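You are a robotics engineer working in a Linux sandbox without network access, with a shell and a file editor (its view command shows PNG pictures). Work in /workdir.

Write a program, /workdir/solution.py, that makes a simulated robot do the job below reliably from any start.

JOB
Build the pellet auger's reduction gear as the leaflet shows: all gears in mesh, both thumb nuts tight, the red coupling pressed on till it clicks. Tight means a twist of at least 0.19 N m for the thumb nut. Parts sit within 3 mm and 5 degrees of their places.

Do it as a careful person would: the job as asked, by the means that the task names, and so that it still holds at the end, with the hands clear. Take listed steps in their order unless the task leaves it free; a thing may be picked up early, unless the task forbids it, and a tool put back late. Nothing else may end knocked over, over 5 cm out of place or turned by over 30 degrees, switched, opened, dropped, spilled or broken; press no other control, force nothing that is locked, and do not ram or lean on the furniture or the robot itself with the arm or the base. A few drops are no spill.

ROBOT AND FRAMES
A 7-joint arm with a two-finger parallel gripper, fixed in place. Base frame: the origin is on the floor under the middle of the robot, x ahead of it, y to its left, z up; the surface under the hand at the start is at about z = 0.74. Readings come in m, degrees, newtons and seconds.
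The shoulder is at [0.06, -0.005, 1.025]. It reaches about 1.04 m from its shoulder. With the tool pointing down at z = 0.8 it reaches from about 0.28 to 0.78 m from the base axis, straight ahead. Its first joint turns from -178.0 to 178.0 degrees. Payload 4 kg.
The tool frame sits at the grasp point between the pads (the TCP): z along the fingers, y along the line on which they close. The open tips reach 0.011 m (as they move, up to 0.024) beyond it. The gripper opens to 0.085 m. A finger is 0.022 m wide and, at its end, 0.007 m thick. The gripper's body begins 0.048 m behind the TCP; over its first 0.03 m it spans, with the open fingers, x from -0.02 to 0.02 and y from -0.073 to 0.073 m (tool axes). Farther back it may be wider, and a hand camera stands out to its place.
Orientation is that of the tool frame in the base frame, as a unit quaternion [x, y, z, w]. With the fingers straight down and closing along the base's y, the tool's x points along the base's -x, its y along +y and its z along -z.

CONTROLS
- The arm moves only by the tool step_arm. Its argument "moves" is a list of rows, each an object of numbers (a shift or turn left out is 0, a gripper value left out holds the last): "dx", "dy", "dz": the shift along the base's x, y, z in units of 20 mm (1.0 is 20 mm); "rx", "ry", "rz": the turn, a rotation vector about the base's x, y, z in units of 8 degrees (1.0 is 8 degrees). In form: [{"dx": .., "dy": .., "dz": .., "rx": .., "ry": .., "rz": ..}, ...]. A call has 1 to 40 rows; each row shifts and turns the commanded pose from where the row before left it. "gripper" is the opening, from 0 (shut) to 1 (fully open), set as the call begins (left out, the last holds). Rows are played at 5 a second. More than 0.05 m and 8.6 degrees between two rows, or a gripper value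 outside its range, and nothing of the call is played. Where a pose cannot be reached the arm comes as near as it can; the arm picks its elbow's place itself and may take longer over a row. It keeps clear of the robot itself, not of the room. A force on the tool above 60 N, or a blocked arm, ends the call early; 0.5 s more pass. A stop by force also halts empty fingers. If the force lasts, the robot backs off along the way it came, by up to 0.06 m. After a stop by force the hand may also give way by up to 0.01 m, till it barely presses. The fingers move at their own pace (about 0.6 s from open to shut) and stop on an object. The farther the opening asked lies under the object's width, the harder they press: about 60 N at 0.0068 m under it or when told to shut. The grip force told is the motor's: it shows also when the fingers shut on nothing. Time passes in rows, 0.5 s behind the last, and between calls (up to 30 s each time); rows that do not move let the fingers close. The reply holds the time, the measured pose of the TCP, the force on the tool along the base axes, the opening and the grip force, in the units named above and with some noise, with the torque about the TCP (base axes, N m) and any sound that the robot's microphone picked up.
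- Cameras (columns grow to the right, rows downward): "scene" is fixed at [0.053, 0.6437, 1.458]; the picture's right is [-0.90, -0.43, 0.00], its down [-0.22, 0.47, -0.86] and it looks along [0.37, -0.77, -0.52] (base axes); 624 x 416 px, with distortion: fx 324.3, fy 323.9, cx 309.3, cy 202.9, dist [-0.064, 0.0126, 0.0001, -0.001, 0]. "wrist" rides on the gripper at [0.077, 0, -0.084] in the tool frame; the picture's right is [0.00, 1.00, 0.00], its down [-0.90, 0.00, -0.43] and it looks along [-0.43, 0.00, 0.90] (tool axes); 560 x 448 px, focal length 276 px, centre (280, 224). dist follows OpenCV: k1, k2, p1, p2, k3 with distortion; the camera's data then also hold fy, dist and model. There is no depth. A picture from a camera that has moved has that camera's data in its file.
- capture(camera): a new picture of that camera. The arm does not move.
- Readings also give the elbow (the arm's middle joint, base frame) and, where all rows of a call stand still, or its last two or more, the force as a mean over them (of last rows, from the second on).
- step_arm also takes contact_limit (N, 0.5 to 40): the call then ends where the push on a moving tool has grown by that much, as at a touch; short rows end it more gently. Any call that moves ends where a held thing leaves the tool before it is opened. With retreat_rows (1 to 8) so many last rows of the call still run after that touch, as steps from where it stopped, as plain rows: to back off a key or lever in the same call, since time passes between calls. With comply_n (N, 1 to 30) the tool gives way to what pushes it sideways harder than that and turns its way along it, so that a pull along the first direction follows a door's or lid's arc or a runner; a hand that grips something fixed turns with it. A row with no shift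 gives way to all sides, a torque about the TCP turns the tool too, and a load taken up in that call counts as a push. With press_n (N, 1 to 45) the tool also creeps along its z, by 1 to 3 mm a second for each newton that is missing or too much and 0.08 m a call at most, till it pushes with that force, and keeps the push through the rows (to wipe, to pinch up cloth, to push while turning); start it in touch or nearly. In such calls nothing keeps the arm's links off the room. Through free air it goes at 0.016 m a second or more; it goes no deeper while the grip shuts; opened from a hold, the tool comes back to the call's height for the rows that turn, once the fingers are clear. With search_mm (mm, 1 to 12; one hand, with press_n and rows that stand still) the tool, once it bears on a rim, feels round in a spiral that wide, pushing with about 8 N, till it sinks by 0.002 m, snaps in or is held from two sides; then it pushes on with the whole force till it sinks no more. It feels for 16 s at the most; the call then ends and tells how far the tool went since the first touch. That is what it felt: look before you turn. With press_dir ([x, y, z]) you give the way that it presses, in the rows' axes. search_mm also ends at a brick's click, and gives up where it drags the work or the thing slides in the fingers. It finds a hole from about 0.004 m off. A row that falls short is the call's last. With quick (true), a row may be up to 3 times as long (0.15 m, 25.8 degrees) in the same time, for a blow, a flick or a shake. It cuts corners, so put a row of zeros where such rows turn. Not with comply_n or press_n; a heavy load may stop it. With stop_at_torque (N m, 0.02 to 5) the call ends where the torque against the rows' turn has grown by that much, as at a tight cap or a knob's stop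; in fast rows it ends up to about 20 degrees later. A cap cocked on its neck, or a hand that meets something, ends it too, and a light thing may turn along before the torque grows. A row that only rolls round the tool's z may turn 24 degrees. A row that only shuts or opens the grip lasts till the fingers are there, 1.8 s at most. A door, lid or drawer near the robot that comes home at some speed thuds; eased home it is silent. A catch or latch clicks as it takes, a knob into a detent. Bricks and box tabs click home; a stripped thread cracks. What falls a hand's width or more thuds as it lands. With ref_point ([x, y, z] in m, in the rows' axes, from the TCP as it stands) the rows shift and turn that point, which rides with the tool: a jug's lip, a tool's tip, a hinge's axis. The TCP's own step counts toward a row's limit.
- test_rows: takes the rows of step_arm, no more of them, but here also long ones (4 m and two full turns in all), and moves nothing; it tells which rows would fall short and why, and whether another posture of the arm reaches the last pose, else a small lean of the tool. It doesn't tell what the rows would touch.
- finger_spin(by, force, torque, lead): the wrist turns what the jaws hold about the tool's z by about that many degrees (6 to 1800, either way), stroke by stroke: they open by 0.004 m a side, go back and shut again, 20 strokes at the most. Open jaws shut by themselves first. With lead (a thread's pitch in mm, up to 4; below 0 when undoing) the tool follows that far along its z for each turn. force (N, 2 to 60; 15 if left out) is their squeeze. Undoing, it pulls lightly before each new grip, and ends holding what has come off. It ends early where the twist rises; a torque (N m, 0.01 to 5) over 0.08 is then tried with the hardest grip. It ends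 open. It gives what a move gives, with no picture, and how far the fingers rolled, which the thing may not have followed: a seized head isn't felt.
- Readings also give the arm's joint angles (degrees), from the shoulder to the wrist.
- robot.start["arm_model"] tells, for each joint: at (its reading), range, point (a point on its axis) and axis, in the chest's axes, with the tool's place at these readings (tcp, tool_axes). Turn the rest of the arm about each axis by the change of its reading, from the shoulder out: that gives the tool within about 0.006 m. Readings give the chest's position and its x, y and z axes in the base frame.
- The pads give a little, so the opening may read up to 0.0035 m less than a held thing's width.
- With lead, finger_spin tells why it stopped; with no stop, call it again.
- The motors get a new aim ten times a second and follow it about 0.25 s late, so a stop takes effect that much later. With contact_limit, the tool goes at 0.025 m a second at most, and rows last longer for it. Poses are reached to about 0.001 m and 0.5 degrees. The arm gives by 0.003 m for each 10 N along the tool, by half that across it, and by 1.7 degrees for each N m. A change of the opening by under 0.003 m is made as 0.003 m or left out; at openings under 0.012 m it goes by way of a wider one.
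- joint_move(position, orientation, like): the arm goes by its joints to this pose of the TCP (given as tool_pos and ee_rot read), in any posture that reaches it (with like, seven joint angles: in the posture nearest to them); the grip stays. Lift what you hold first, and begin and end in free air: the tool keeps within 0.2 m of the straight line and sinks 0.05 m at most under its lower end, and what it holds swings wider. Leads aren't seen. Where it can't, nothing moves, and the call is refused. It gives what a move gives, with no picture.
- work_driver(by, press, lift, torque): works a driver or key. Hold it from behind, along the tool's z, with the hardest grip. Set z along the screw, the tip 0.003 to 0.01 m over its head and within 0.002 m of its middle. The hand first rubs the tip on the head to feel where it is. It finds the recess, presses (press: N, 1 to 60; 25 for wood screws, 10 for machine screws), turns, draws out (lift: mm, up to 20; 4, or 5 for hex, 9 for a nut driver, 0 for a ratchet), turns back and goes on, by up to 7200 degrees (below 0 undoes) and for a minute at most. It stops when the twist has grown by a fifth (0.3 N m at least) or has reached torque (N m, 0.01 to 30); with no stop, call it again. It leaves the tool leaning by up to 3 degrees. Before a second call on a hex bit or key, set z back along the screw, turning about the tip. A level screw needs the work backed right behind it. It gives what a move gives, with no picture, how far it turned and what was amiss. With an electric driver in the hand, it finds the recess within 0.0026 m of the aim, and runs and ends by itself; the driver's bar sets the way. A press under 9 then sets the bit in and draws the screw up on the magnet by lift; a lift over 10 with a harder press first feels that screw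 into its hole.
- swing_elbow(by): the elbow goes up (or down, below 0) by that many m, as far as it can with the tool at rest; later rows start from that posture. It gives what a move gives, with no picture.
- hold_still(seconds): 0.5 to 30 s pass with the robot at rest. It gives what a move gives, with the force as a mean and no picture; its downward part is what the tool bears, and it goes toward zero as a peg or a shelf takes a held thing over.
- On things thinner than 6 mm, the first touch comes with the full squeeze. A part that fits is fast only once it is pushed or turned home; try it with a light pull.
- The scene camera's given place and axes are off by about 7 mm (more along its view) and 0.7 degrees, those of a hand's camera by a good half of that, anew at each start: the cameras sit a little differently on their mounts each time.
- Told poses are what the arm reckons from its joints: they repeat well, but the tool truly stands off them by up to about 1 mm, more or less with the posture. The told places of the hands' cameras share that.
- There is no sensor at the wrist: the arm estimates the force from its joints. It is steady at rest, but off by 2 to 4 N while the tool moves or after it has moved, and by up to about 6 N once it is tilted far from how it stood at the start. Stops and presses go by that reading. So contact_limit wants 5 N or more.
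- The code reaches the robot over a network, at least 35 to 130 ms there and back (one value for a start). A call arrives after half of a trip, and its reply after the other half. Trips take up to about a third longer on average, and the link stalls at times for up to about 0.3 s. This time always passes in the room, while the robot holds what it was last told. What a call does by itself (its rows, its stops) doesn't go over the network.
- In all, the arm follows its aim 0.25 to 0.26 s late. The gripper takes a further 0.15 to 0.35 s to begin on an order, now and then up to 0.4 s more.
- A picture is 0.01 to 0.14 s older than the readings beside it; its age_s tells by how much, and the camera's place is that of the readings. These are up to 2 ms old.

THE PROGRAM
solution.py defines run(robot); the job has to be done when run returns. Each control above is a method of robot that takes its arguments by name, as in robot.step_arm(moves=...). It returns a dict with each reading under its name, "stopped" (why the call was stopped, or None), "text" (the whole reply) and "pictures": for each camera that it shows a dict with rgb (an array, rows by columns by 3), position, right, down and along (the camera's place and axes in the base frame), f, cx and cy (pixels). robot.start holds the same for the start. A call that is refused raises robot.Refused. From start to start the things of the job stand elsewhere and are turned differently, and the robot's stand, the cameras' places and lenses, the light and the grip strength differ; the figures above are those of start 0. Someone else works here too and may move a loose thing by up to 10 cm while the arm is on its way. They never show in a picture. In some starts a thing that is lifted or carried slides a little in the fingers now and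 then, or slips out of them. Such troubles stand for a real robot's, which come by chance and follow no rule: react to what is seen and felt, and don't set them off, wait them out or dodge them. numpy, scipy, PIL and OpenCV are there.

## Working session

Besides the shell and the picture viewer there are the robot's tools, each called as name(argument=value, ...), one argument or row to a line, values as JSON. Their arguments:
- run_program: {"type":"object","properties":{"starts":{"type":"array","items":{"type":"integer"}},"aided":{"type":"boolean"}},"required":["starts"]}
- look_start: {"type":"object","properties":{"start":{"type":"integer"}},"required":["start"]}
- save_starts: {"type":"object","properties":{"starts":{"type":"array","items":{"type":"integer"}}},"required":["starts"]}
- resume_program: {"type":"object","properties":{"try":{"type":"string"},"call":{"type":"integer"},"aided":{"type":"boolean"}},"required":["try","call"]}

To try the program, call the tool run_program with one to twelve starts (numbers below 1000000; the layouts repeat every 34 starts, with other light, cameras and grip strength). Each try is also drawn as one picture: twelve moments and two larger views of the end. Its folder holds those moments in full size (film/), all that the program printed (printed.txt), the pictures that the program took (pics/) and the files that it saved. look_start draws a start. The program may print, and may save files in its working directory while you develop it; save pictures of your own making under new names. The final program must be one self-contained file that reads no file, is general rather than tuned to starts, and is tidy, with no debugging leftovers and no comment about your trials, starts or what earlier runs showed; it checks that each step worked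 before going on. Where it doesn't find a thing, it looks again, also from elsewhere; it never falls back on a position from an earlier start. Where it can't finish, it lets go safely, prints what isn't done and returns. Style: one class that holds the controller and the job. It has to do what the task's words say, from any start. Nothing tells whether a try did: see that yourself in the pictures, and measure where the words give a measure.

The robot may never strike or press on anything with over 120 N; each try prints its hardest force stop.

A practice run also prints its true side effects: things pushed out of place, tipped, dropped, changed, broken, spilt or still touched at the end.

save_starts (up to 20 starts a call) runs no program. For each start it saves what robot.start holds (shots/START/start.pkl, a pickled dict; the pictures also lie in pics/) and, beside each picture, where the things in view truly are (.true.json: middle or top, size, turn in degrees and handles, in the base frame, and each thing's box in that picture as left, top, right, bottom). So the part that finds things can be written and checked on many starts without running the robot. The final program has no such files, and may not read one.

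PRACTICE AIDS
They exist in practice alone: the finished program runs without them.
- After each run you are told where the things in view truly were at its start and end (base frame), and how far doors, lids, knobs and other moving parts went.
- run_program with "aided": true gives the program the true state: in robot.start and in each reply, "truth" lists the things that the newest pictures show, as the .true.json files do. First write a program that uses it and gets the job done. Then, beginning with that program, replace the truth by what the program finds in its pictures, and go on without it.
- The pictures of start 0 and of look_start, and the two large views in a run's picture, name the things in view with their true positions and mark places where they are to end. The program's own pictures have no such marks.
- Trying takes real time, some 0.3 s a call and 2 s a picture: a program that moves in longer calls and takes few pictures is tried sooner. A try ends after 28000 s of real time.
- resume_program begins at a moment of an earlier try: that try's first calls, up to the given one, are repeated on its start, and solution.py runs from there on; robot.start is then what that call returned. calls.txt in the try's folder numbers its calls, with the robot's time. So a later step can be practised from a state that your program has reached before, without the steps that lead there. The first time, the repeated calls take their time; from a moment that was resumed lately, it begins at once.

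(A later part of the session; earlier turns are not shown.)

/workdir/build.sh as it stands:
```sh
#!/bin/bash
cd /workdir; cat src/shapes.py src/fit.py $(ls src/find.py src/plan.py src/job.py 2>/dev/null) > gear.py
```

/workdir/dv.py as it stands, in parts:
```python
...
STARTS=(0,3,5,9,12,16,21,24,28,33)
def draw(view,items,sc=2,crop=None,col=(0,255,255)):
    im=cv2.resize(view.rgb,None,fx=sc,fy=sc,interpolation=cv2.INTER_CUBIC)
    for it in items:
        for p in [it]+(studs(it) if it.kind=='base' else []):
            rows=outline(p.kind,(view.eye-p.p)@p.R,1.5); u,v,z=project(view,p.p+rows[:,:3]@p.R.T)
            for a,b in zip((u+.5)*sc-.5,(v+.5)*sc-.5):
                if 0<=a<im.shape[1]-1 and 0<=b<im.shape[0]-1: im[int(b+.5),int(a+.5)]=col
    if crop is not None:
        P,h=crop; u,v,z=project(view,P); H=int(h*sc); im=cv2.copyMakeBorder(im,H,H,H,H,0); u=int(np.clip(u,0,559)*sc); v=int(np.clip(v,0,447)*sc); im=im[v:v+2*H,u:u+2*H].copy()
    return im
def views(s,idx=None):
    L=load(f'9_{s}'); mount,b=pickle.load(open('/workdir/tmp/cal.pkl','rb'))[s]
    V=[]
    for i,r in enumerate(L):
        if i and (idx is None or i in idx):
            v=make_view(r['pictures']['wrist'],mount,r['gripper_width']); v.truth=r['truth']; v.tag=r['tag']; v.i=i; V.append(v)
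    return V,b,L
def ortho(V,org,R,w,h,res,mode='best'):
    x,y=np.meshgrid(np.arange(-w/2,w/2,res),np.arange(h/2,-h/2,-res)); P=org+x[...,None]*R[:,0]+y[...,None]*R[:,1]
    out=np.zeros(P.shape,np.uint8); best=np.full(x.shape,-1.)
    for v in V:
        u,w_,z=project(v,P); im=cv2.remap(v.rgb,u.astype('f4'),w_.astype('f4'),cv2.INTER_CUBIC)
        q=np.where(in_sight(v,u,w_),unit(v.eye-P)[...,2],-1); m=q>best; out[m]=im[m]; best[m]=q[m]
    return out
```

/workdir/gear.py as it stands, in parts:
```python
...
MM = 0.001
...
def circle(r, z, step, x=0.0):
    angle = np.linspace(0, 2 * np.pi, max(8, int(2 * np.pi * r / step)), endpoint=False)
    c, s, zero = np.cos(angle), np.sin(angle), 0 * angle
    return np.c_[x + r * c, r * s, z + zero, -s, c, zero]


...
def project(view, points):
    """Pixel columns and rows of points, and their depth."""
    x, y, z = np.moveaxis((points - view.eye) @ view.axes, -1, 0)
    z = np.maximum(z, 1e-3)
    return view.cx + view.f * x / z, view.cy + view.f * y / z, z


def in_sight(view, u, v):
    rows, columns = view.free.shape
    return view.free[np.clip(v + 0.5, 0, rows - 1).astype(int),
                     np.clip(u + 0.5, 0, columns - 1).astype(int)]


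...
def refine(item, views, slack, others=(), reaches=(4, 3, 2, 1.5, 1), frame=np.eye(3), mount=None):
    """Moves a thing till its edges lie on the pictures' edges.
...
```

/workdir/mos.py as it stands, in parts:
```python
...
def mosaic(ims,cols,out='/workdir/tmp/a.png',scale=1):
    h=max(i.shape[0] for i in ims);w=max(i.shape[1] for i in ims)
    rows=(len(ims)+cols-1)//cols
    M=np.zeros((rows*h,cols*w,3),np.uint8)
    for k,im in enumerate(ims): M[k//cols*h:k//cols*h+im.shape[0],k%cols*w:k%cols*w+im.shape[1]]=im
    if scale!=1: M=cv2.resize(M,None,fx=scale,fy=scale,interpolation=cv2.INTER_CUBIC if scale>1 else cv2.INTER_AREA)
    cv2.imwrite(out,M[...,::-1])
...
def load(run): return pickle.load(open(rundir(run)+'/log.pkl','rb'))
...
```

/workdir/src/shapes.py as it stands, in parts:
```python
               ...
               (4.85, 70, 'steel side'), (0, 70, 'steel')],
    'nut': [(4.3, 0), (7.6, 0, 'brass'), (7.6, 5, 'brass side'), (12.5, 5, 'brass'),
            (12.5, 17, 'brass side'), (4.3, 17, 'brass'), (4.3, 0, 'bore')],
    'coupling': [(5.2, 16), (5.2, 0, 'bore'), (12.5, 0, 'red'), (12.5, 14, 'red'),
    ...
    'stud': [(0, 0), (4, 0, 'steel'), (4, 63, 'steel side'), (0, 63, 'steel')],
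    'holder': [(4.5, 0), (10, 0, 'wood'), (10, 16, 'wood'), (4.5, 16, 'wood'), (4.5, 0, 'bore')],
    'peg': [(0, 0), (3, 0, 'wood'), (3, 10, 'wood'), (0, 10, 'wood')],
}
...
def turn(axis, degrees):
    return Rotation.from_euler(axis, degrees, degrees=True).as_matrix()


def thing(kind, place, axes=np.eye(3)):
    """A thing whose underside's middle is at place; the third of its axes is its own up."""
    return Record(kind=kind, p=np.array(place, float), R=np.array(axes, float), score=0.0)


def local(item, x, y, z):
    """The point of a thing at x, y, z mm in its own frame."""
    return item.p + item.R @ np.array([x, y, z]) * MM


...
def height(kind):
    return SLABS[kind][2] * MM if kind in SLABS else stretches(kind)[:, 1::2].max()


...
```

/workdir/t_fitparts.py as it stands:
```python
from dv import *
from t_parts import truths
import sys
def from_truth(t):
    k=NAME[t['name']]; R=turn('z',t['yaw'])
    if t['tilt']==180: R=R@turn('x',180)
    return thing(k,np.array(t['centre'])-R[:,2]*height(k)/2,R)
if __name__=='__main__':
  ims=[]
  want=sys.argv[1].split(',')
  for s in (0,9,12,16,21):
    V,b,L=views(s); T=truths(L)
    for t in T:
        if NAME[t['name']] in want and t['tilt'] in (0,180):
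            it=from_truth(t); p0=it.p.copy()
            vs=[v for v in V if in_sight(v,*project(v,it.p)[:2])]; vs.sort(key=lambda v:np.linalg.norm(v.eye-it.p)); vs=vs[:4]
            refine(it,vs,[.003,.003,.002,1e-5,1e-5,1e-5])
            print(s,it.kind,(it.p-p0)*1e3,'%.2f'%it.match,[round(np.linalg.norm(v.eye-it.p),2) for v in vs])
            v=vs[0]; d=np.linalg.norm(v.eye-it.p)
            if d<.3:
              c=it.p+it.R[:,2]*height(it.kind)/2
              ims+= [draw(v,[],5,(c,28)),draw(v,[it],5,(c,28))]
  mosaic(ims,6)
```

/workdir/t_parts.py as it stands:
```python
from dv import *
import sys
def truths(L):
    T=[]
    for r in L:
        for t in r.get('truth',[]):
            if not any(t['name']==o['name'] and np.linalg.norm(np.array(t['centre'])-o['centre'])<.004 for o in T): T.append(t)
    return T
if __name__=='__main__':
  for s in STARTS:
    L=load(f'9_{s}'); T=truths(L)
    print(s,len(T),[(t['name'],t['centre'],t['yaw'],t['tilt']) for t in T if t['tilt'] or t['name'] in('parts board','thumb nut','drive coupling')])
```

```bash
cd /workdir; python3 - <<'E'
import re
s=open('src/shapes.py').read()
s=s.replace("""    'nut': [(4.3, 0), (7.6, 0, 'brass'), (7.6, 5, 'brass side'), (12.5, 5, 'brass'),
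            (12.5, 17, 'brass side'), (4.3, 17, 'brass'), (4.3, 0, 'bore')],""","""    'nut': [(4.3, 0), (7.4, 0, 'brass'), (7.4, 7, 'brass side'), (12.4, 7, 'brass'),
            (12.4, 17, 'brass side'), (4.3, 17, 'brass'), (4.3, 0, 'bore')],""")
s=s.replace("""    'holder': [(4.5, 0), (10, 0, 'wood'), (10, 16, 'wood'), (4.5, 16, 'wood'), (4.5, 0, 'bore')],
    'peg': [(0, 0), (3, 0, 'wood'), (3, 10, 'wood'), (0, 10, 'wood')],""","""    'pin holder': [(4.3, 0), (11, 0, 'wood'), (11, 14, 'wood'), (4.3, 14, 'wood'), (4.3, 0, 'bore')],
    'shaft holder': [(5, 0), (12, 0, 'wood'), (12, 11, 'wood'), (5, 11, 'wood'), (5, 0, 'bore')],
    'peg': [(0, 0), (3.2, 0, 'wood'), (3.2, 10, 'wood'), (0, 10, 'wood')],""")
s=s.replace(" side'","'")
open('src/shapes.py','w').write(s)
E
./build.sh; cat > t_label.py <<'E'
# fits every true thing in the run-9 pictures -> tmp/items.pkl
from dv import *
from t_parts import truths
from t_fitparts import from_truth
boards=pickle.load(open('tmp/boards.pkl','rb')); out={}; ims=[]
for s in STARTS:
    V,b,L=views(s); T=truths(L); items=[b]+boards[s]
    def best_views(p,n=5):
        vs=[v for v in V if in_sight(v,*project(v,p)[:2])]; vs.sort(key=lambda v:np.linalg.norm(v.eye-p)); return vs[:n]
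    for k,bd in enumerate(boards[s]):
        sg=1 if k==0 else -1
        for x in (-1,0,1):
            for y in (-1,0,1):
                kind='pin holder' if (x,y)==(-1,0) else 'shaft holder' if (x,y)==(-1,sg) else 'peg'
                if k==0 and (x,y)==(1,1): continue
                it=thing(kind,local(bd,x*78+(6 if kind=='shaft holder' else 5 if (x,y)==(0,sg) else 0),y*95,12)); items.append(refine(it,best_views(it.p),[.003,.003]+[1e-5]*4))
    for t in T:
        if t['name']=='gear base': continue
        it=from_truth(t); c=np.array(t['centre']); vs=best_views(c)
        if t['tilt'] in (0,180): refine(it,vs,[.002,.002,.001,1e-5,1e-5,.02 if it.kind=='plate' else 1e-5])
        else:
            cand=[]
            for a in range(0,360,15):
                R=turn('z',a)@turn('y',t['tilt']) if it.kind!='plate' else turn('z',t['yaw'])@turn('z',a)@turn('y',t['tilt'])@turn('z',-a)
                cand.append(refine(thing(it.kind,c-R[:,2]*height(it.kind)/2,R),vs[:3],[.001]*3+[.15,.15,.01],reaches=(3,2,1.5,1)))
            it=max(cand,key=lambda i:i.match)
            print(s,it.kind,t['tilt'],round(np.degrees(np.arccos(it.R[2,2])),1),'%.2f'%it.match,(it.p+it.R[:,2]*height(it.kind)/2-c)*1e3)
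            ims+=[draw(v,[it],3,(c,50)) for v in vs[:2]]
        items.append(it)
    print(s,[(i.kind[:5],round(i.match,2)) for i in items if i.kind!='peg'])
    out[s]=items
pickle.dump(out,open('tmp/items.pkl','wb')); mosaic(ims,6)
E
sed -i 's/im\[int(b+.5),int(a+.5)\]=col/im[int(b):int(b)+2,int(a):int(a)+2]=col/' dv.py; python3 t_label.py
```

```text
0 bearing 50 51.6 0.51 [-0.2   0.19 -0.  ]
0 double gear 42 44.8 0.37 [0.15 0.1  0.42]
0 [('base', 0.72), ('board', 0.81), ('board', 0.89), ('pin h', 0.52), ('shaft', 0.53), ('shaft', 0.57), ('pin h', 0.48), ('beari', 0.69), ('beari', 0.7), ('pin', 0.53), ('doubl', 0.44), ('short', 0.58), ('long ', 0.67), ('beari', 0.51), ('beari', 0.6), ('pin', 0.5), ('doubl', 0.37), ('short', 0.57), ('long ', 0.66), ('wheel', 0.52), ('pinio', 0.46), ('plate', 0.56), ('nut', 0.55), ('nut', 0.63), ('coupl', 0.58)]
3 bearing 46 50.1 0.45 [-0.67 -0.62  0.78]
3 short spacer 90 88.6 0.49 [-0.58 -0.39  0.91]
3 [('base', 0.65), ('board', 0.76), ('board', 0.82), ('pin h', 0.42), ('shaft', 0.47), ('shaft', 0.49), ('pin h', 0.4), ('beari', 0.49), ('beari', 0.45), ('pin', 0.43), ('doubl', 0.31), ('short', 0.44), ('long ', 0.53), ('beari', 0.6), ('beari', 0.49), ('pin', 0.41), ('doubl', 0.4), ('short', 0.49), ('long ', 0.51), ('wheel', 0.47), ('pinio', 0.39), ('plate', 0.6)]
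5 bearing 44 48.4 0.54 [ 0.51 -0.94  0.83]
5 bearing 46 48.0 0.49 [ 0.49 -0.48  0.73]
5 wheel 21 20.1 0.53 [ 0.39 -0.28 -0.17]
5 [('base', 0.58), ('board', 0.71), ('board', 0.69), ('pin h', 0.44), ('shaft', 0.46), ('shaft', 0.54), ('pin h', 0.47), ('beari', 0.81), ('beari', 0.54), ('pin', 0.46), ('doubl', 0.41), ('short', 0.59), ('long ', 0.7), ('beari', 0.49), ('beari', 0.64), ('pin', 0.52), ('doubl', 0.34), ('short', 0.58), ('long ', 0.7), ('wheel', 0.53), ('pinio', 0.53), ('plate', 0.5)]
9 wheel 47 46.2 0.58 [0.58 0.5  1.11]
9 [('base', 0.72), ('board', 0.78), ('board', 0.49), ('pin h', 0.51), ('shaft', 0.51), ('shaft', 0.51), ('pin h', 0.52), ('beari', 0.69), ('pin', 0.51), ('doubl', 0.4), ('long ', 0.77), ('beari', 0.69), ('beari', 0.67), ('pin', 0.53), ('doubl', 0.43), ('short', 0.73), ('long ', 0.72), ('wheel', 0.58), ('pinio', 0.44), ('plate', 0.73), ('nut', 0.68), ('nut', 0.68), ('coupl', 0.64), ('beari', 0.78), ('short', 0.62)]
12 double gear 43 42.5 0.46 [-0.43  0.63  0.17]
12 wheel 47 46.3 0.61 [-0.13  0.09  0.57]
12 [('base', 0.73), ('board', 0.77), ('board', 0.81), ('pin h', 0.54), ('shaft', 0.57), ('shaft', 0.5), ('pin h', 0.53), ('beari', 0.66), ('beari', 0.82), ('pin', 0.54), ('doubl', 0.46), ('short', 0.77), ('long ', 0.81), ('beari', 0.72), ('beari', 0.8), ('pin', 0.58), ('doubl', 0.48), ('short', 0.74), ('long ', 0.86), ('wheel', 0.61), ('pinio', 0.57), ('plate', 0.73), ('nut', 0.62), ('nut', 0.74)]
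16 long spacer 90 88.5 0.47 [ 0.26 -0.59  0.35]
16 [('base', 0.64), ('board', 0.76), ('board', 0.84), ('pin h', 0.37), ('shaft', 0.41), ('shaft', 0.51), ('pin h', 0.42), ('beari', 0.51), ('beari', 0.49), ('pin', 0.45), ('doubl', 0.37), ('long ', 0.51), ('beari', 0.55), ('beari', 0.53), ('pin', 0.39), ('doubl', 0.29), ('short', 0.51), ('long ', 0.47), ('wheel', 0.47), ('pinio', 0.4), ('plate', 0.58), ('nut', 0.66), ('short', 0.46), ('nut', 0.49), ('coupl', 0.49)]
21 [('base', 0.68), ('board', 0.84), ('board', 0.83), ('pin h', 0.48), ('shaft', 0.59), ('shaft', 0.64), ('pin h', 0.51), ('beari', 0.72), ('pin', 0.5), ('doubl', 0.37), ('long ', 0.71), ('beari', 0.69), ('beari', 0.62), ('pin', 0.53), ('doubl', 0.46), ('long ', 0.73), ('wheel', 0.57), ('pinio', 0.49), ('plate', 0.66), ('nut', 0.7), ('nut', 0.62), ('coupl', 0.66), ('short', 0.61), ('beari', 0.63), ('short', 0.55)]
24 plate 17 18.2 0.66 [ 0.83 -0.48  1.29]
24 [('base', 0.67), ('board', 0.83), ('board', 0.84), ('pin h', 0.45), ('shaft', 0.53), ('shaft', 0.41), ('pin h', 0.45), ('beari', 0.1), ('beari', 0.55), ('pin', 0.46), ('doubl', 0.28), ('short', 0.54), ('long ', 0.56), ('beari', 0.6), ('beari', 0.48), ('pin', 0.48), ('doubl', 0.36), ('short', 0.54), ('long ', 0.53), ('wheel', 0.47), ('pinio', 0.48), ('plate', 0.66)]
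28 bearing 50 49.5 0.58 [-0.29  0.14  0.07]
28 bearing 38 40.2 0.60 [0.92 0.66 0.58]
28 wheel 21 20.6 0.54 [-0.09  0.18  0.28]
28 [('base', 0.73), ('board', 0.8), ('board', 0.81), ('pin h', 0.42), ('shaft', 0.48), ('shaft', 0.59), ('pin h', 0.56), ('beari', 0.58), ('beari', 0.73), ('pin', 0.5), ('doubl', 0.37), ('short', 0.61), ('long ', 0.67), ('beari', 0.6), ('beari', 0.63), ('pin', 0.43), ('doubl', 0.34), ('short', 0.63), ('long ', 0.7), ('wheel', 0.54), ('pinio', 0.52), ('plate', 0.61)]
33 short spacer 90 91.3 0.63 [-0.87  0.33  0.22]
33 bearing 53 54.7 0.59 [-0.16 -0.21  0.63]
33 wheel 21 20.0 0.52 [-0.72  0.41  0.61]
33 [('base', 0.72), ('board', 0.75), ('board', 0.81), ('pin h', 0.48), ('shaft', 0.51), ('shaft', 0.58), ('pin h', 0.47), ('beari', 0.73), ('beari', 0.61), ('pin', 0.48), ('doubl', 0.36), ('short', 0.63), ('long ', 0.78), ('beari', 0.61), ('beari', 0.59), ('pin', 0.48), ('doubl', 0.39), ('short', 0.61), ('long ', 0.65), ('wheel', 0.52), ('pinio', 0.52), ('plate', 0.71)]
```

View /workdir/tmp/a.png

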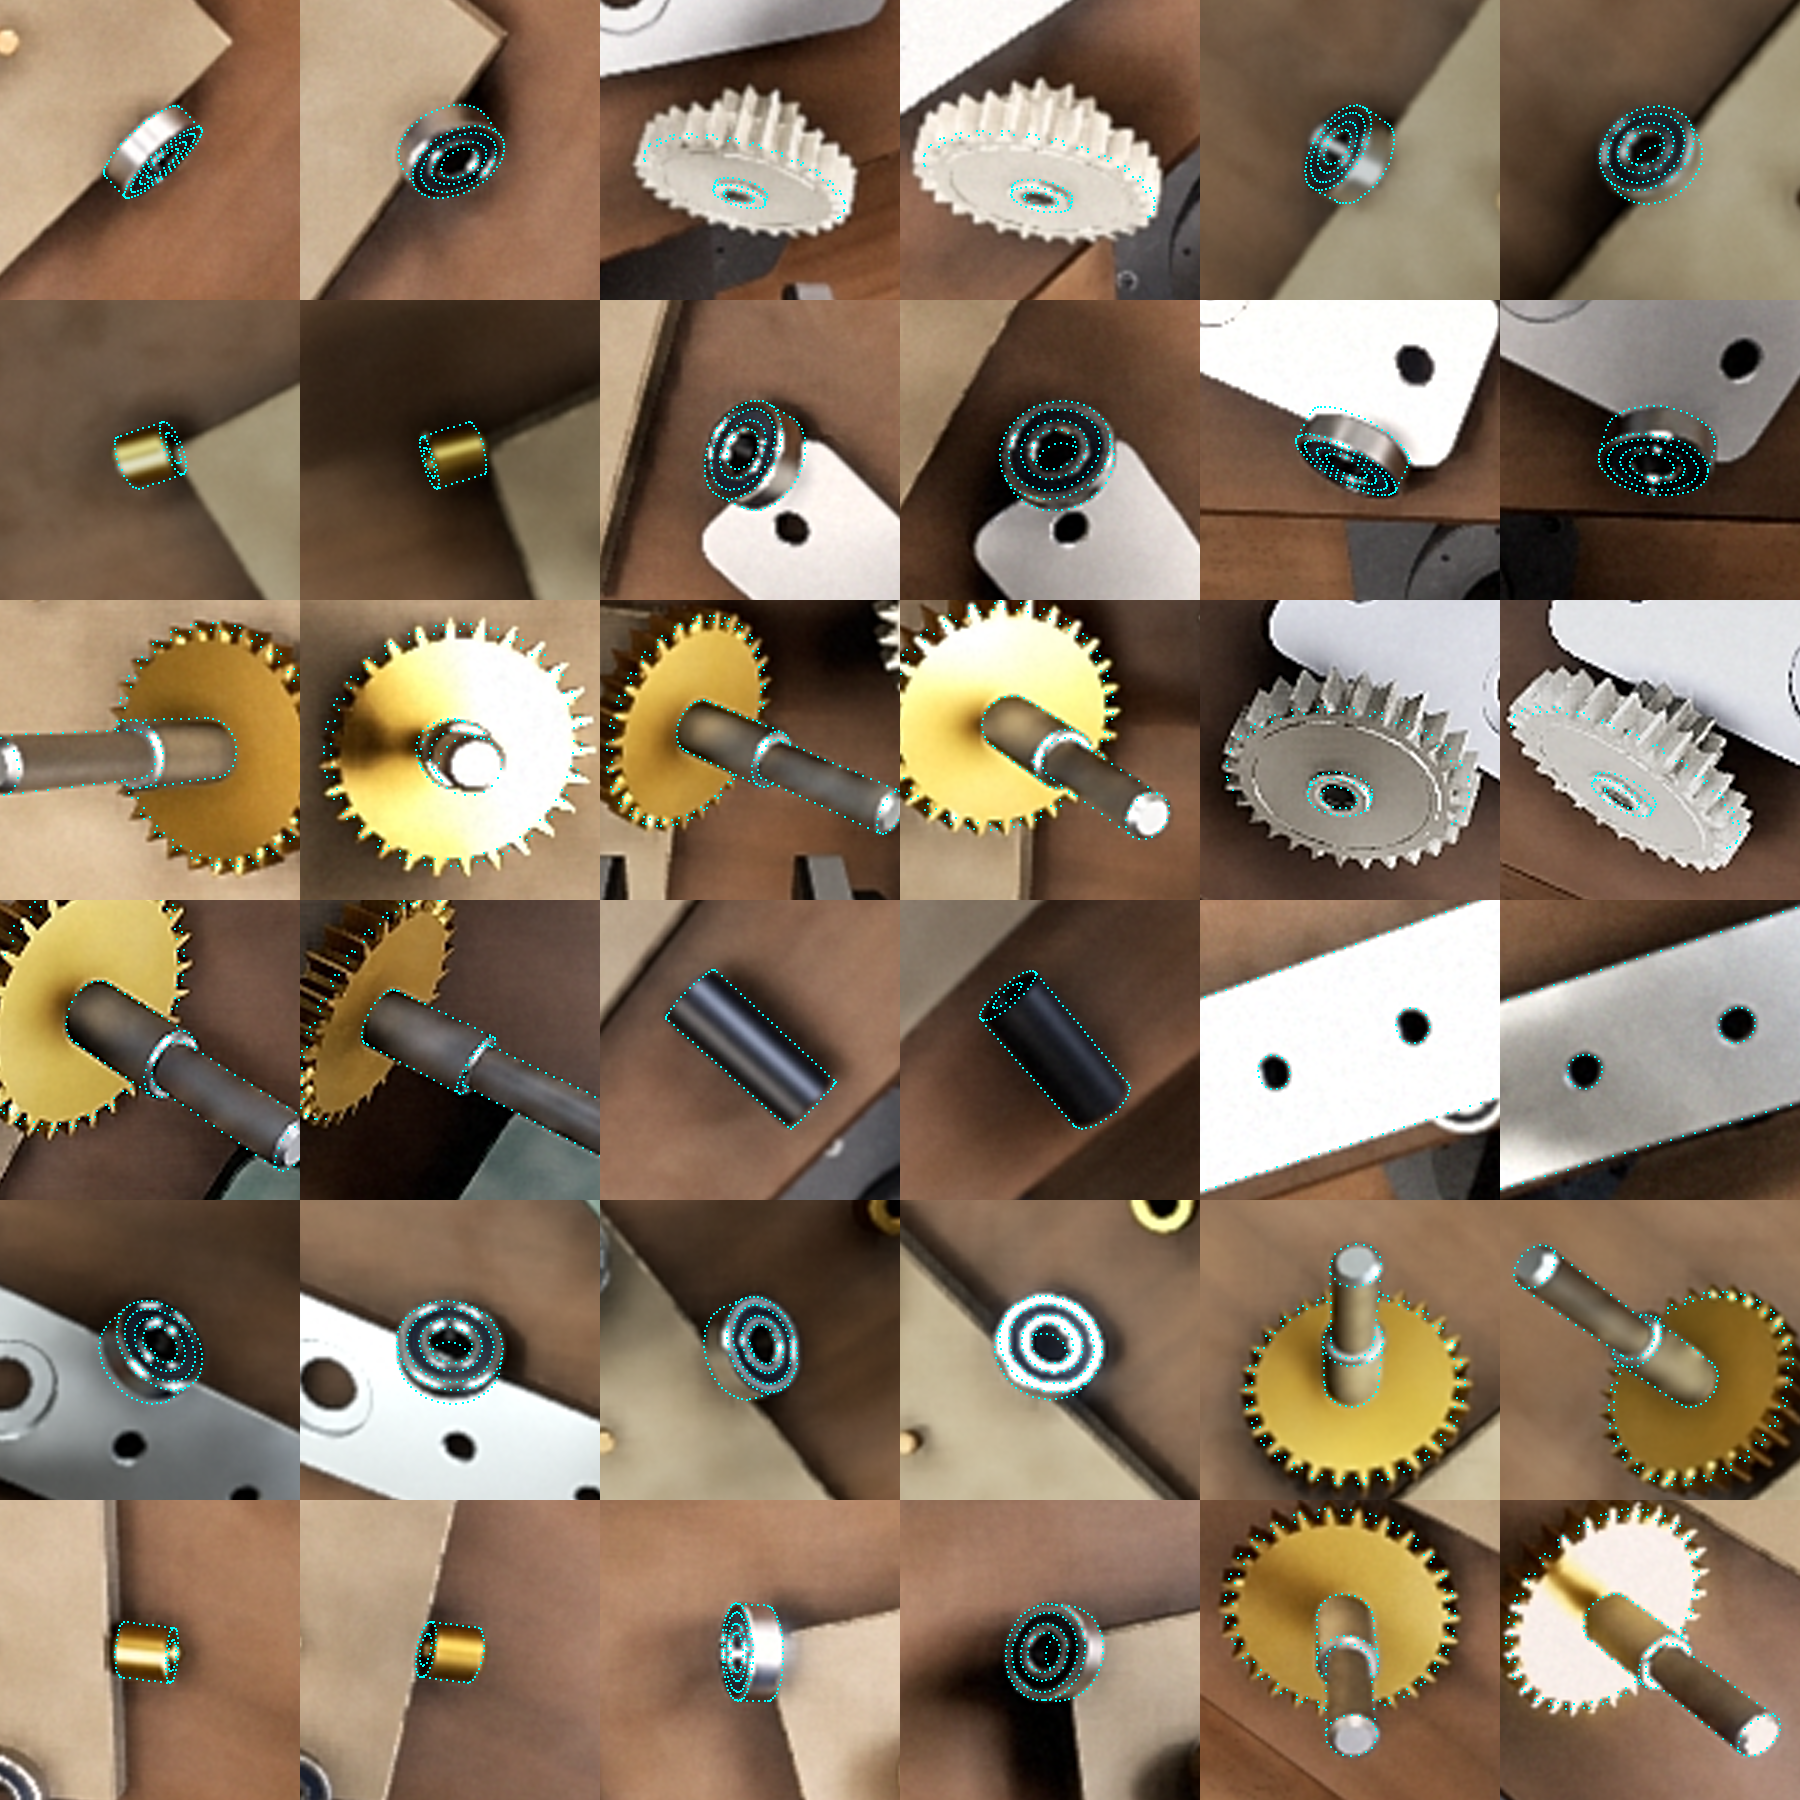

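```bash
cd /workdir; cat > t_teeth.py <<'E'
from dv import *
items=pickle.load(open('tmp/items.pkl','rb')); ims=[]
for s in (0,12,21,3,28):
    V,b,L=views(s)
    for it in items[s]:
        if it.kind in('wheel','double gear','pinion') and it.R[2,2]>.99:
            z={'wheel':19.5,'double gear':25,'pinion':45}[it.kind]; c=local(it,0,0,z)
            vs=[v for v in V if in_sight(v,*project(v,c)[:2])]; vs.sort(key=lambda v:np.linalg.norm(v.eye-c)); v=vs[0]
            if np.linalg.norm(v.eye-c)<.24:
                o=ortho([v],c,np.eye(3),.07,.07,.00015)
                for r in (24.6,28.9,8.4,12.7): cv2.circle(o,(233,233),int(r/.15),(0,255,255),1)
                ims.append(o)
mosaic(ims[:12],4)
E
python3 t_teeth.py
```

```text
(no output)
```

View /workdir/tmp/a.png

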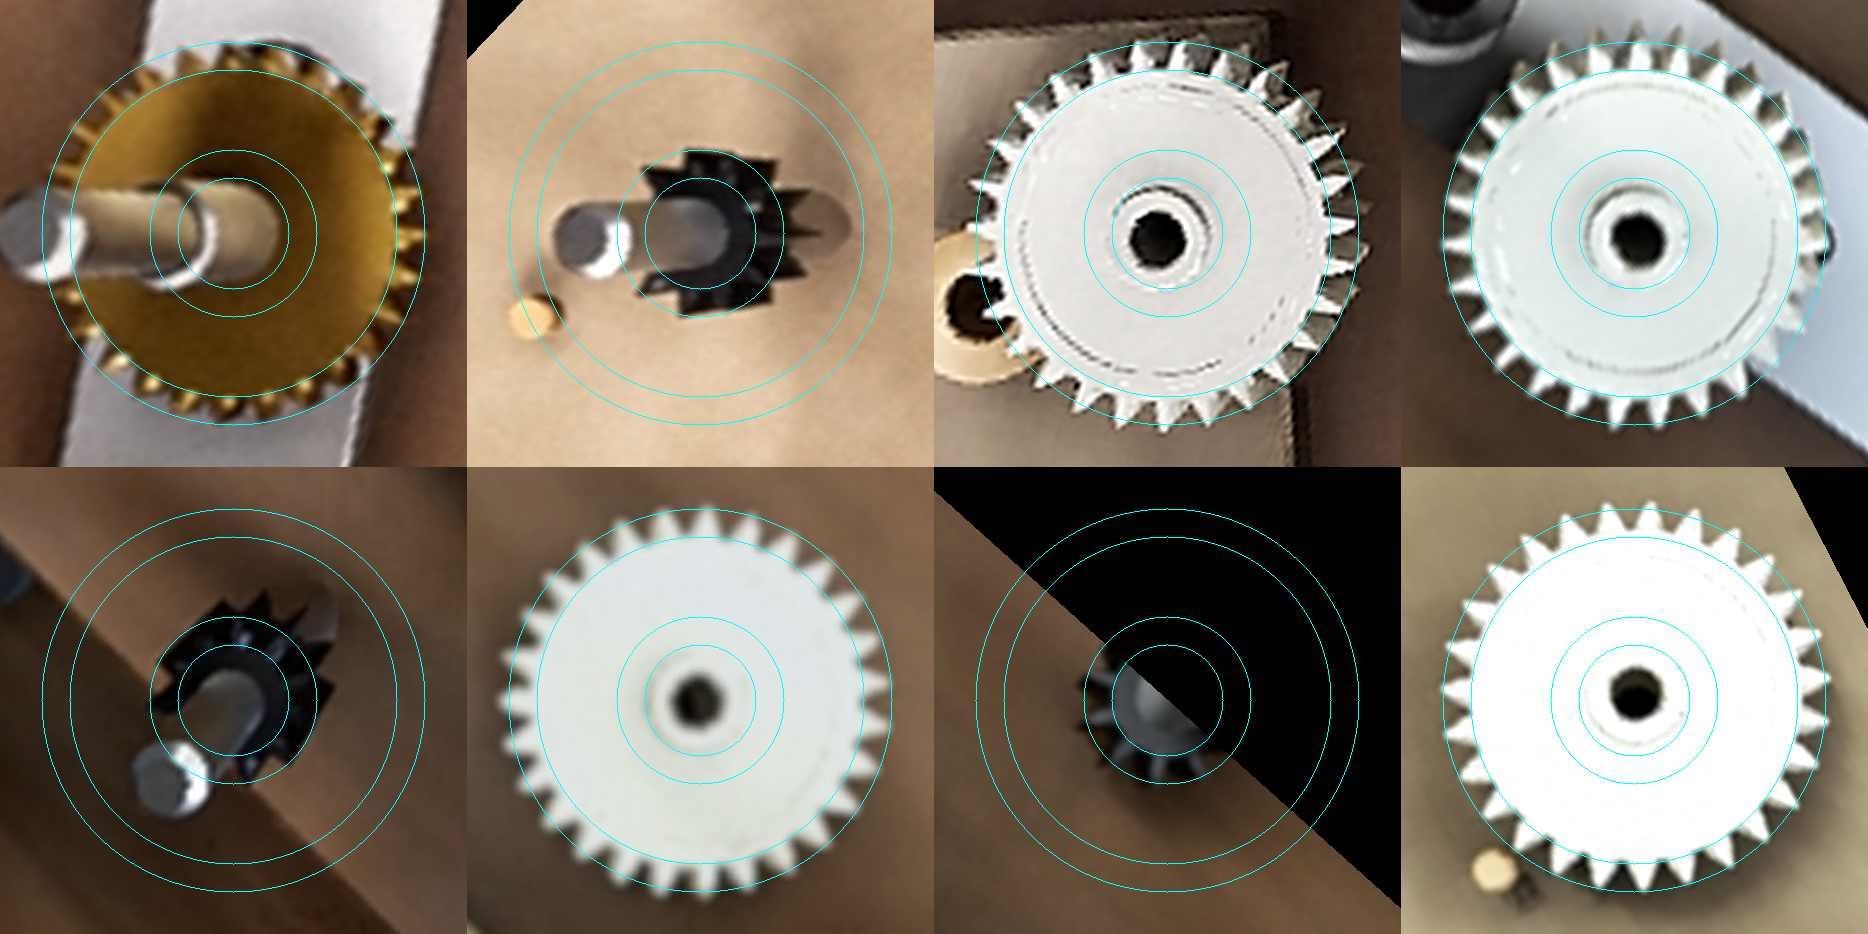

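```bash
cd /workdir; cat > t_teeth2.py <<'E'
from dv import *
items=pickle.load(open('tmp/items.pkl','rb')); ims=[]
for s in STARTS:
    V,b,L=views(s)
    for it in items[s]:
        if it.kind in('wheel','double gear','pinion') and it.R[2,2]>.9:
            z={'wheel':19.5,'double gear':25.5,'pinion':45}[it.kind]; r=10.8 if it.kind=='pinion' else 26.6; c=local(it,0,0,z)
            vs=[v for v in V if in_sight(v,*project(v,c)[:2])]; vs.sort(key=lambda v:np.linalg.norm(v.eye-c)); v=vs[0]
            if np.linalg.norm(v.eye-c)<.28:
                a=np.linspace(0,2*np.pi,360,endpoint=False); P=it.p+(np.c_[r*np.cos(a),r*np.sin(a),0*a+z]*MM)@it.R.T
                u,w,_=project(v,P); g=cv2.remap(v.image,u[None].astype('f4'),w[None].astype('f4'),1)[0].sum(1)
                F=abs(np.fft.rfft(g)); F[:8]=0; k=np.argsort(-F)[:3]; print(s,it.kind,k,F[k])
E
python3 t_teeth2.py
```

```text
0 wheel [25 26  9] [51.15 25.84 21.7 ]
0 pinion [10  8 11] [64.36 38.3  27.08]
3 double gear [27 26 28] [66.07 42.32 36.85]
3 pinion [10 11  9] [33.93 28.99 26.29]
5 double gear [27 28 26] [88.57 47.62 33.78]
5 double gear [27 26 28] [66.7  55.31 28.4 ]
5 wheel [25 28 27] [50.04 47.39 40.34]
9 double gear [27 26 28] [145.34  45.67  34.17]
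9 double gear [26 28 27] [79.95 60.91 53.94]
9 pinion [10 12 11] [101.14  49.43  38.94]
12 double gear [27 53 28] [106.09  32.09  28.25]
16 double gear [27 26 54] [109.08  19.54  11.93]
16 wheel [27 26 25] [73.36 58.75 10.39]
16 pinion [11  9  8] [50.37 36.41 31.68]
21 double gear [27 26 28] [106.05  53.89  22.42]
21 pinion [10 12 13] [37.84 18.79 16.35]
24 double gear [27 26 28] [62.01 45.23 27.59]
24 double gear [27 26 28] [89.76 61.11 39.69]
24 wheel [27 26 28] [129.45  69.32  16.27]
28 double gear [27 26 28] [103.17  69.9   33.68]
28 wheel [27 25 26] [50.91 35.51 32.28]
33 double gear [27 28 24] [114.24  37.88  26.37]
33 wheel [27 28 26] [102.43  27.72  23.63]
```

```bash
cd /workdir; python3 - <<'E'
from dv import *
L=load('9_12'); ims=[]
for i in (18,20,22):
    r=L[i]; print(r['gripper_width']); ims.append(r['pictures']['wrist']['rgb'])
for run in (7,10,12,14,17):
    try:
        LL=load(run); print(run,[(i,r['tag'],r['gripper_width']) for i,r in enumerate(LL)])
    except Exception as e: print(run,e)
mosaic([cv2.resize((255*(i/255.)**.6).astype('u1'),None,fx=1.1,fy=1.1) for i in ims],3)
E
```

```text
0.0851
0.038
0.0259
7 [(0, 'held', 0.0255), (1, 'pre', 0.0255), (2, 'in', 0.0255), (3, 'in', 0.0255), (4, 'rel', 0.0339), (5, 'after', 0.0), (6, 'held', 0.0077), (7, 'pre', 0.0077), (8, 'in', 0.0077), (9, 'in', 0.0077), (10, 'after', 0.0245)]
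10 [(0, 'held', 0.0095), (1, 'pre', 0.0095), (2, 'in', 0.0095), (3, 'after', 0.0297), (4, 'held', 0.0577), (5, 'pre', 0.0577), (6, 'in', 0.0577)]
12 [(0, 'pre', 0.0577), (1, 'in', 0.0577), (2, 'in', 0.0577)]
14 [(0, 'held', 0.0)]
17 [(0, 'held', 0.0252), (1, '', 0.0252), (2, 'pre', 0.0252), (3, '', 0.0252), (4, '', 0.0147), (5, 'held', 0.0252), (6, '', 0.0252), (7, 'pre', 0.0252), (8, '', 0.0252), (9, '', 0.015), (10, 'held', 0.0248), (11, '', 0.0248), (12, 'pre', 0.0248), (13, '', 0.0248), (14, '', 0.0248), (15, '', 0.0248), (16, '', 0.0248), (17, '', 0.0248), (18, '', 0.036), (19, 'held', 0.0252), (20, '', 0.0252), (21, 'pre', 0.0252), (22, '', 0.0252)]
```

View /workdir/tmp/a.png

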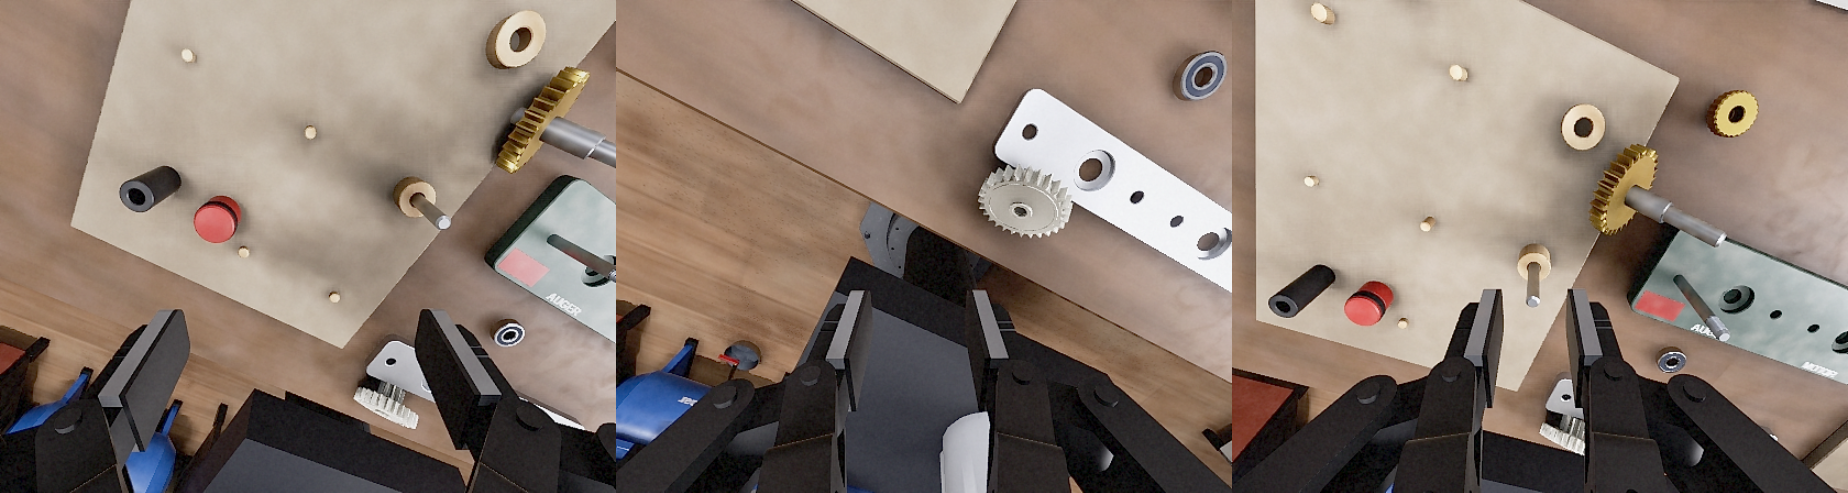

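```bash
cd /workdir; python3 - <<'E'
from dv import *
ims=[]
for run in (7,8,10,11,13,15,16,17):
    try: LL=load(run)
    except Exception as e: print(run,e); continue
    for i,r in enumerate(LL):
        if r['tag']=='held' and r['gripper_width']>.003:
            im=r['pictures']['wrist']['rgb'][170:400,165:395].copy(); im=cv2.resize(im,None,fx=1.6,fy=1.6,interpolation=cv2.INTER_CUBIC)
            cv2.putText(im,f"{run}/{i} {r['gripper_width']}",(2,12),0,.45,(0,255,255),1); ims.append(im)
mosaic(ims,5)
E
```

```text
(no output)
```

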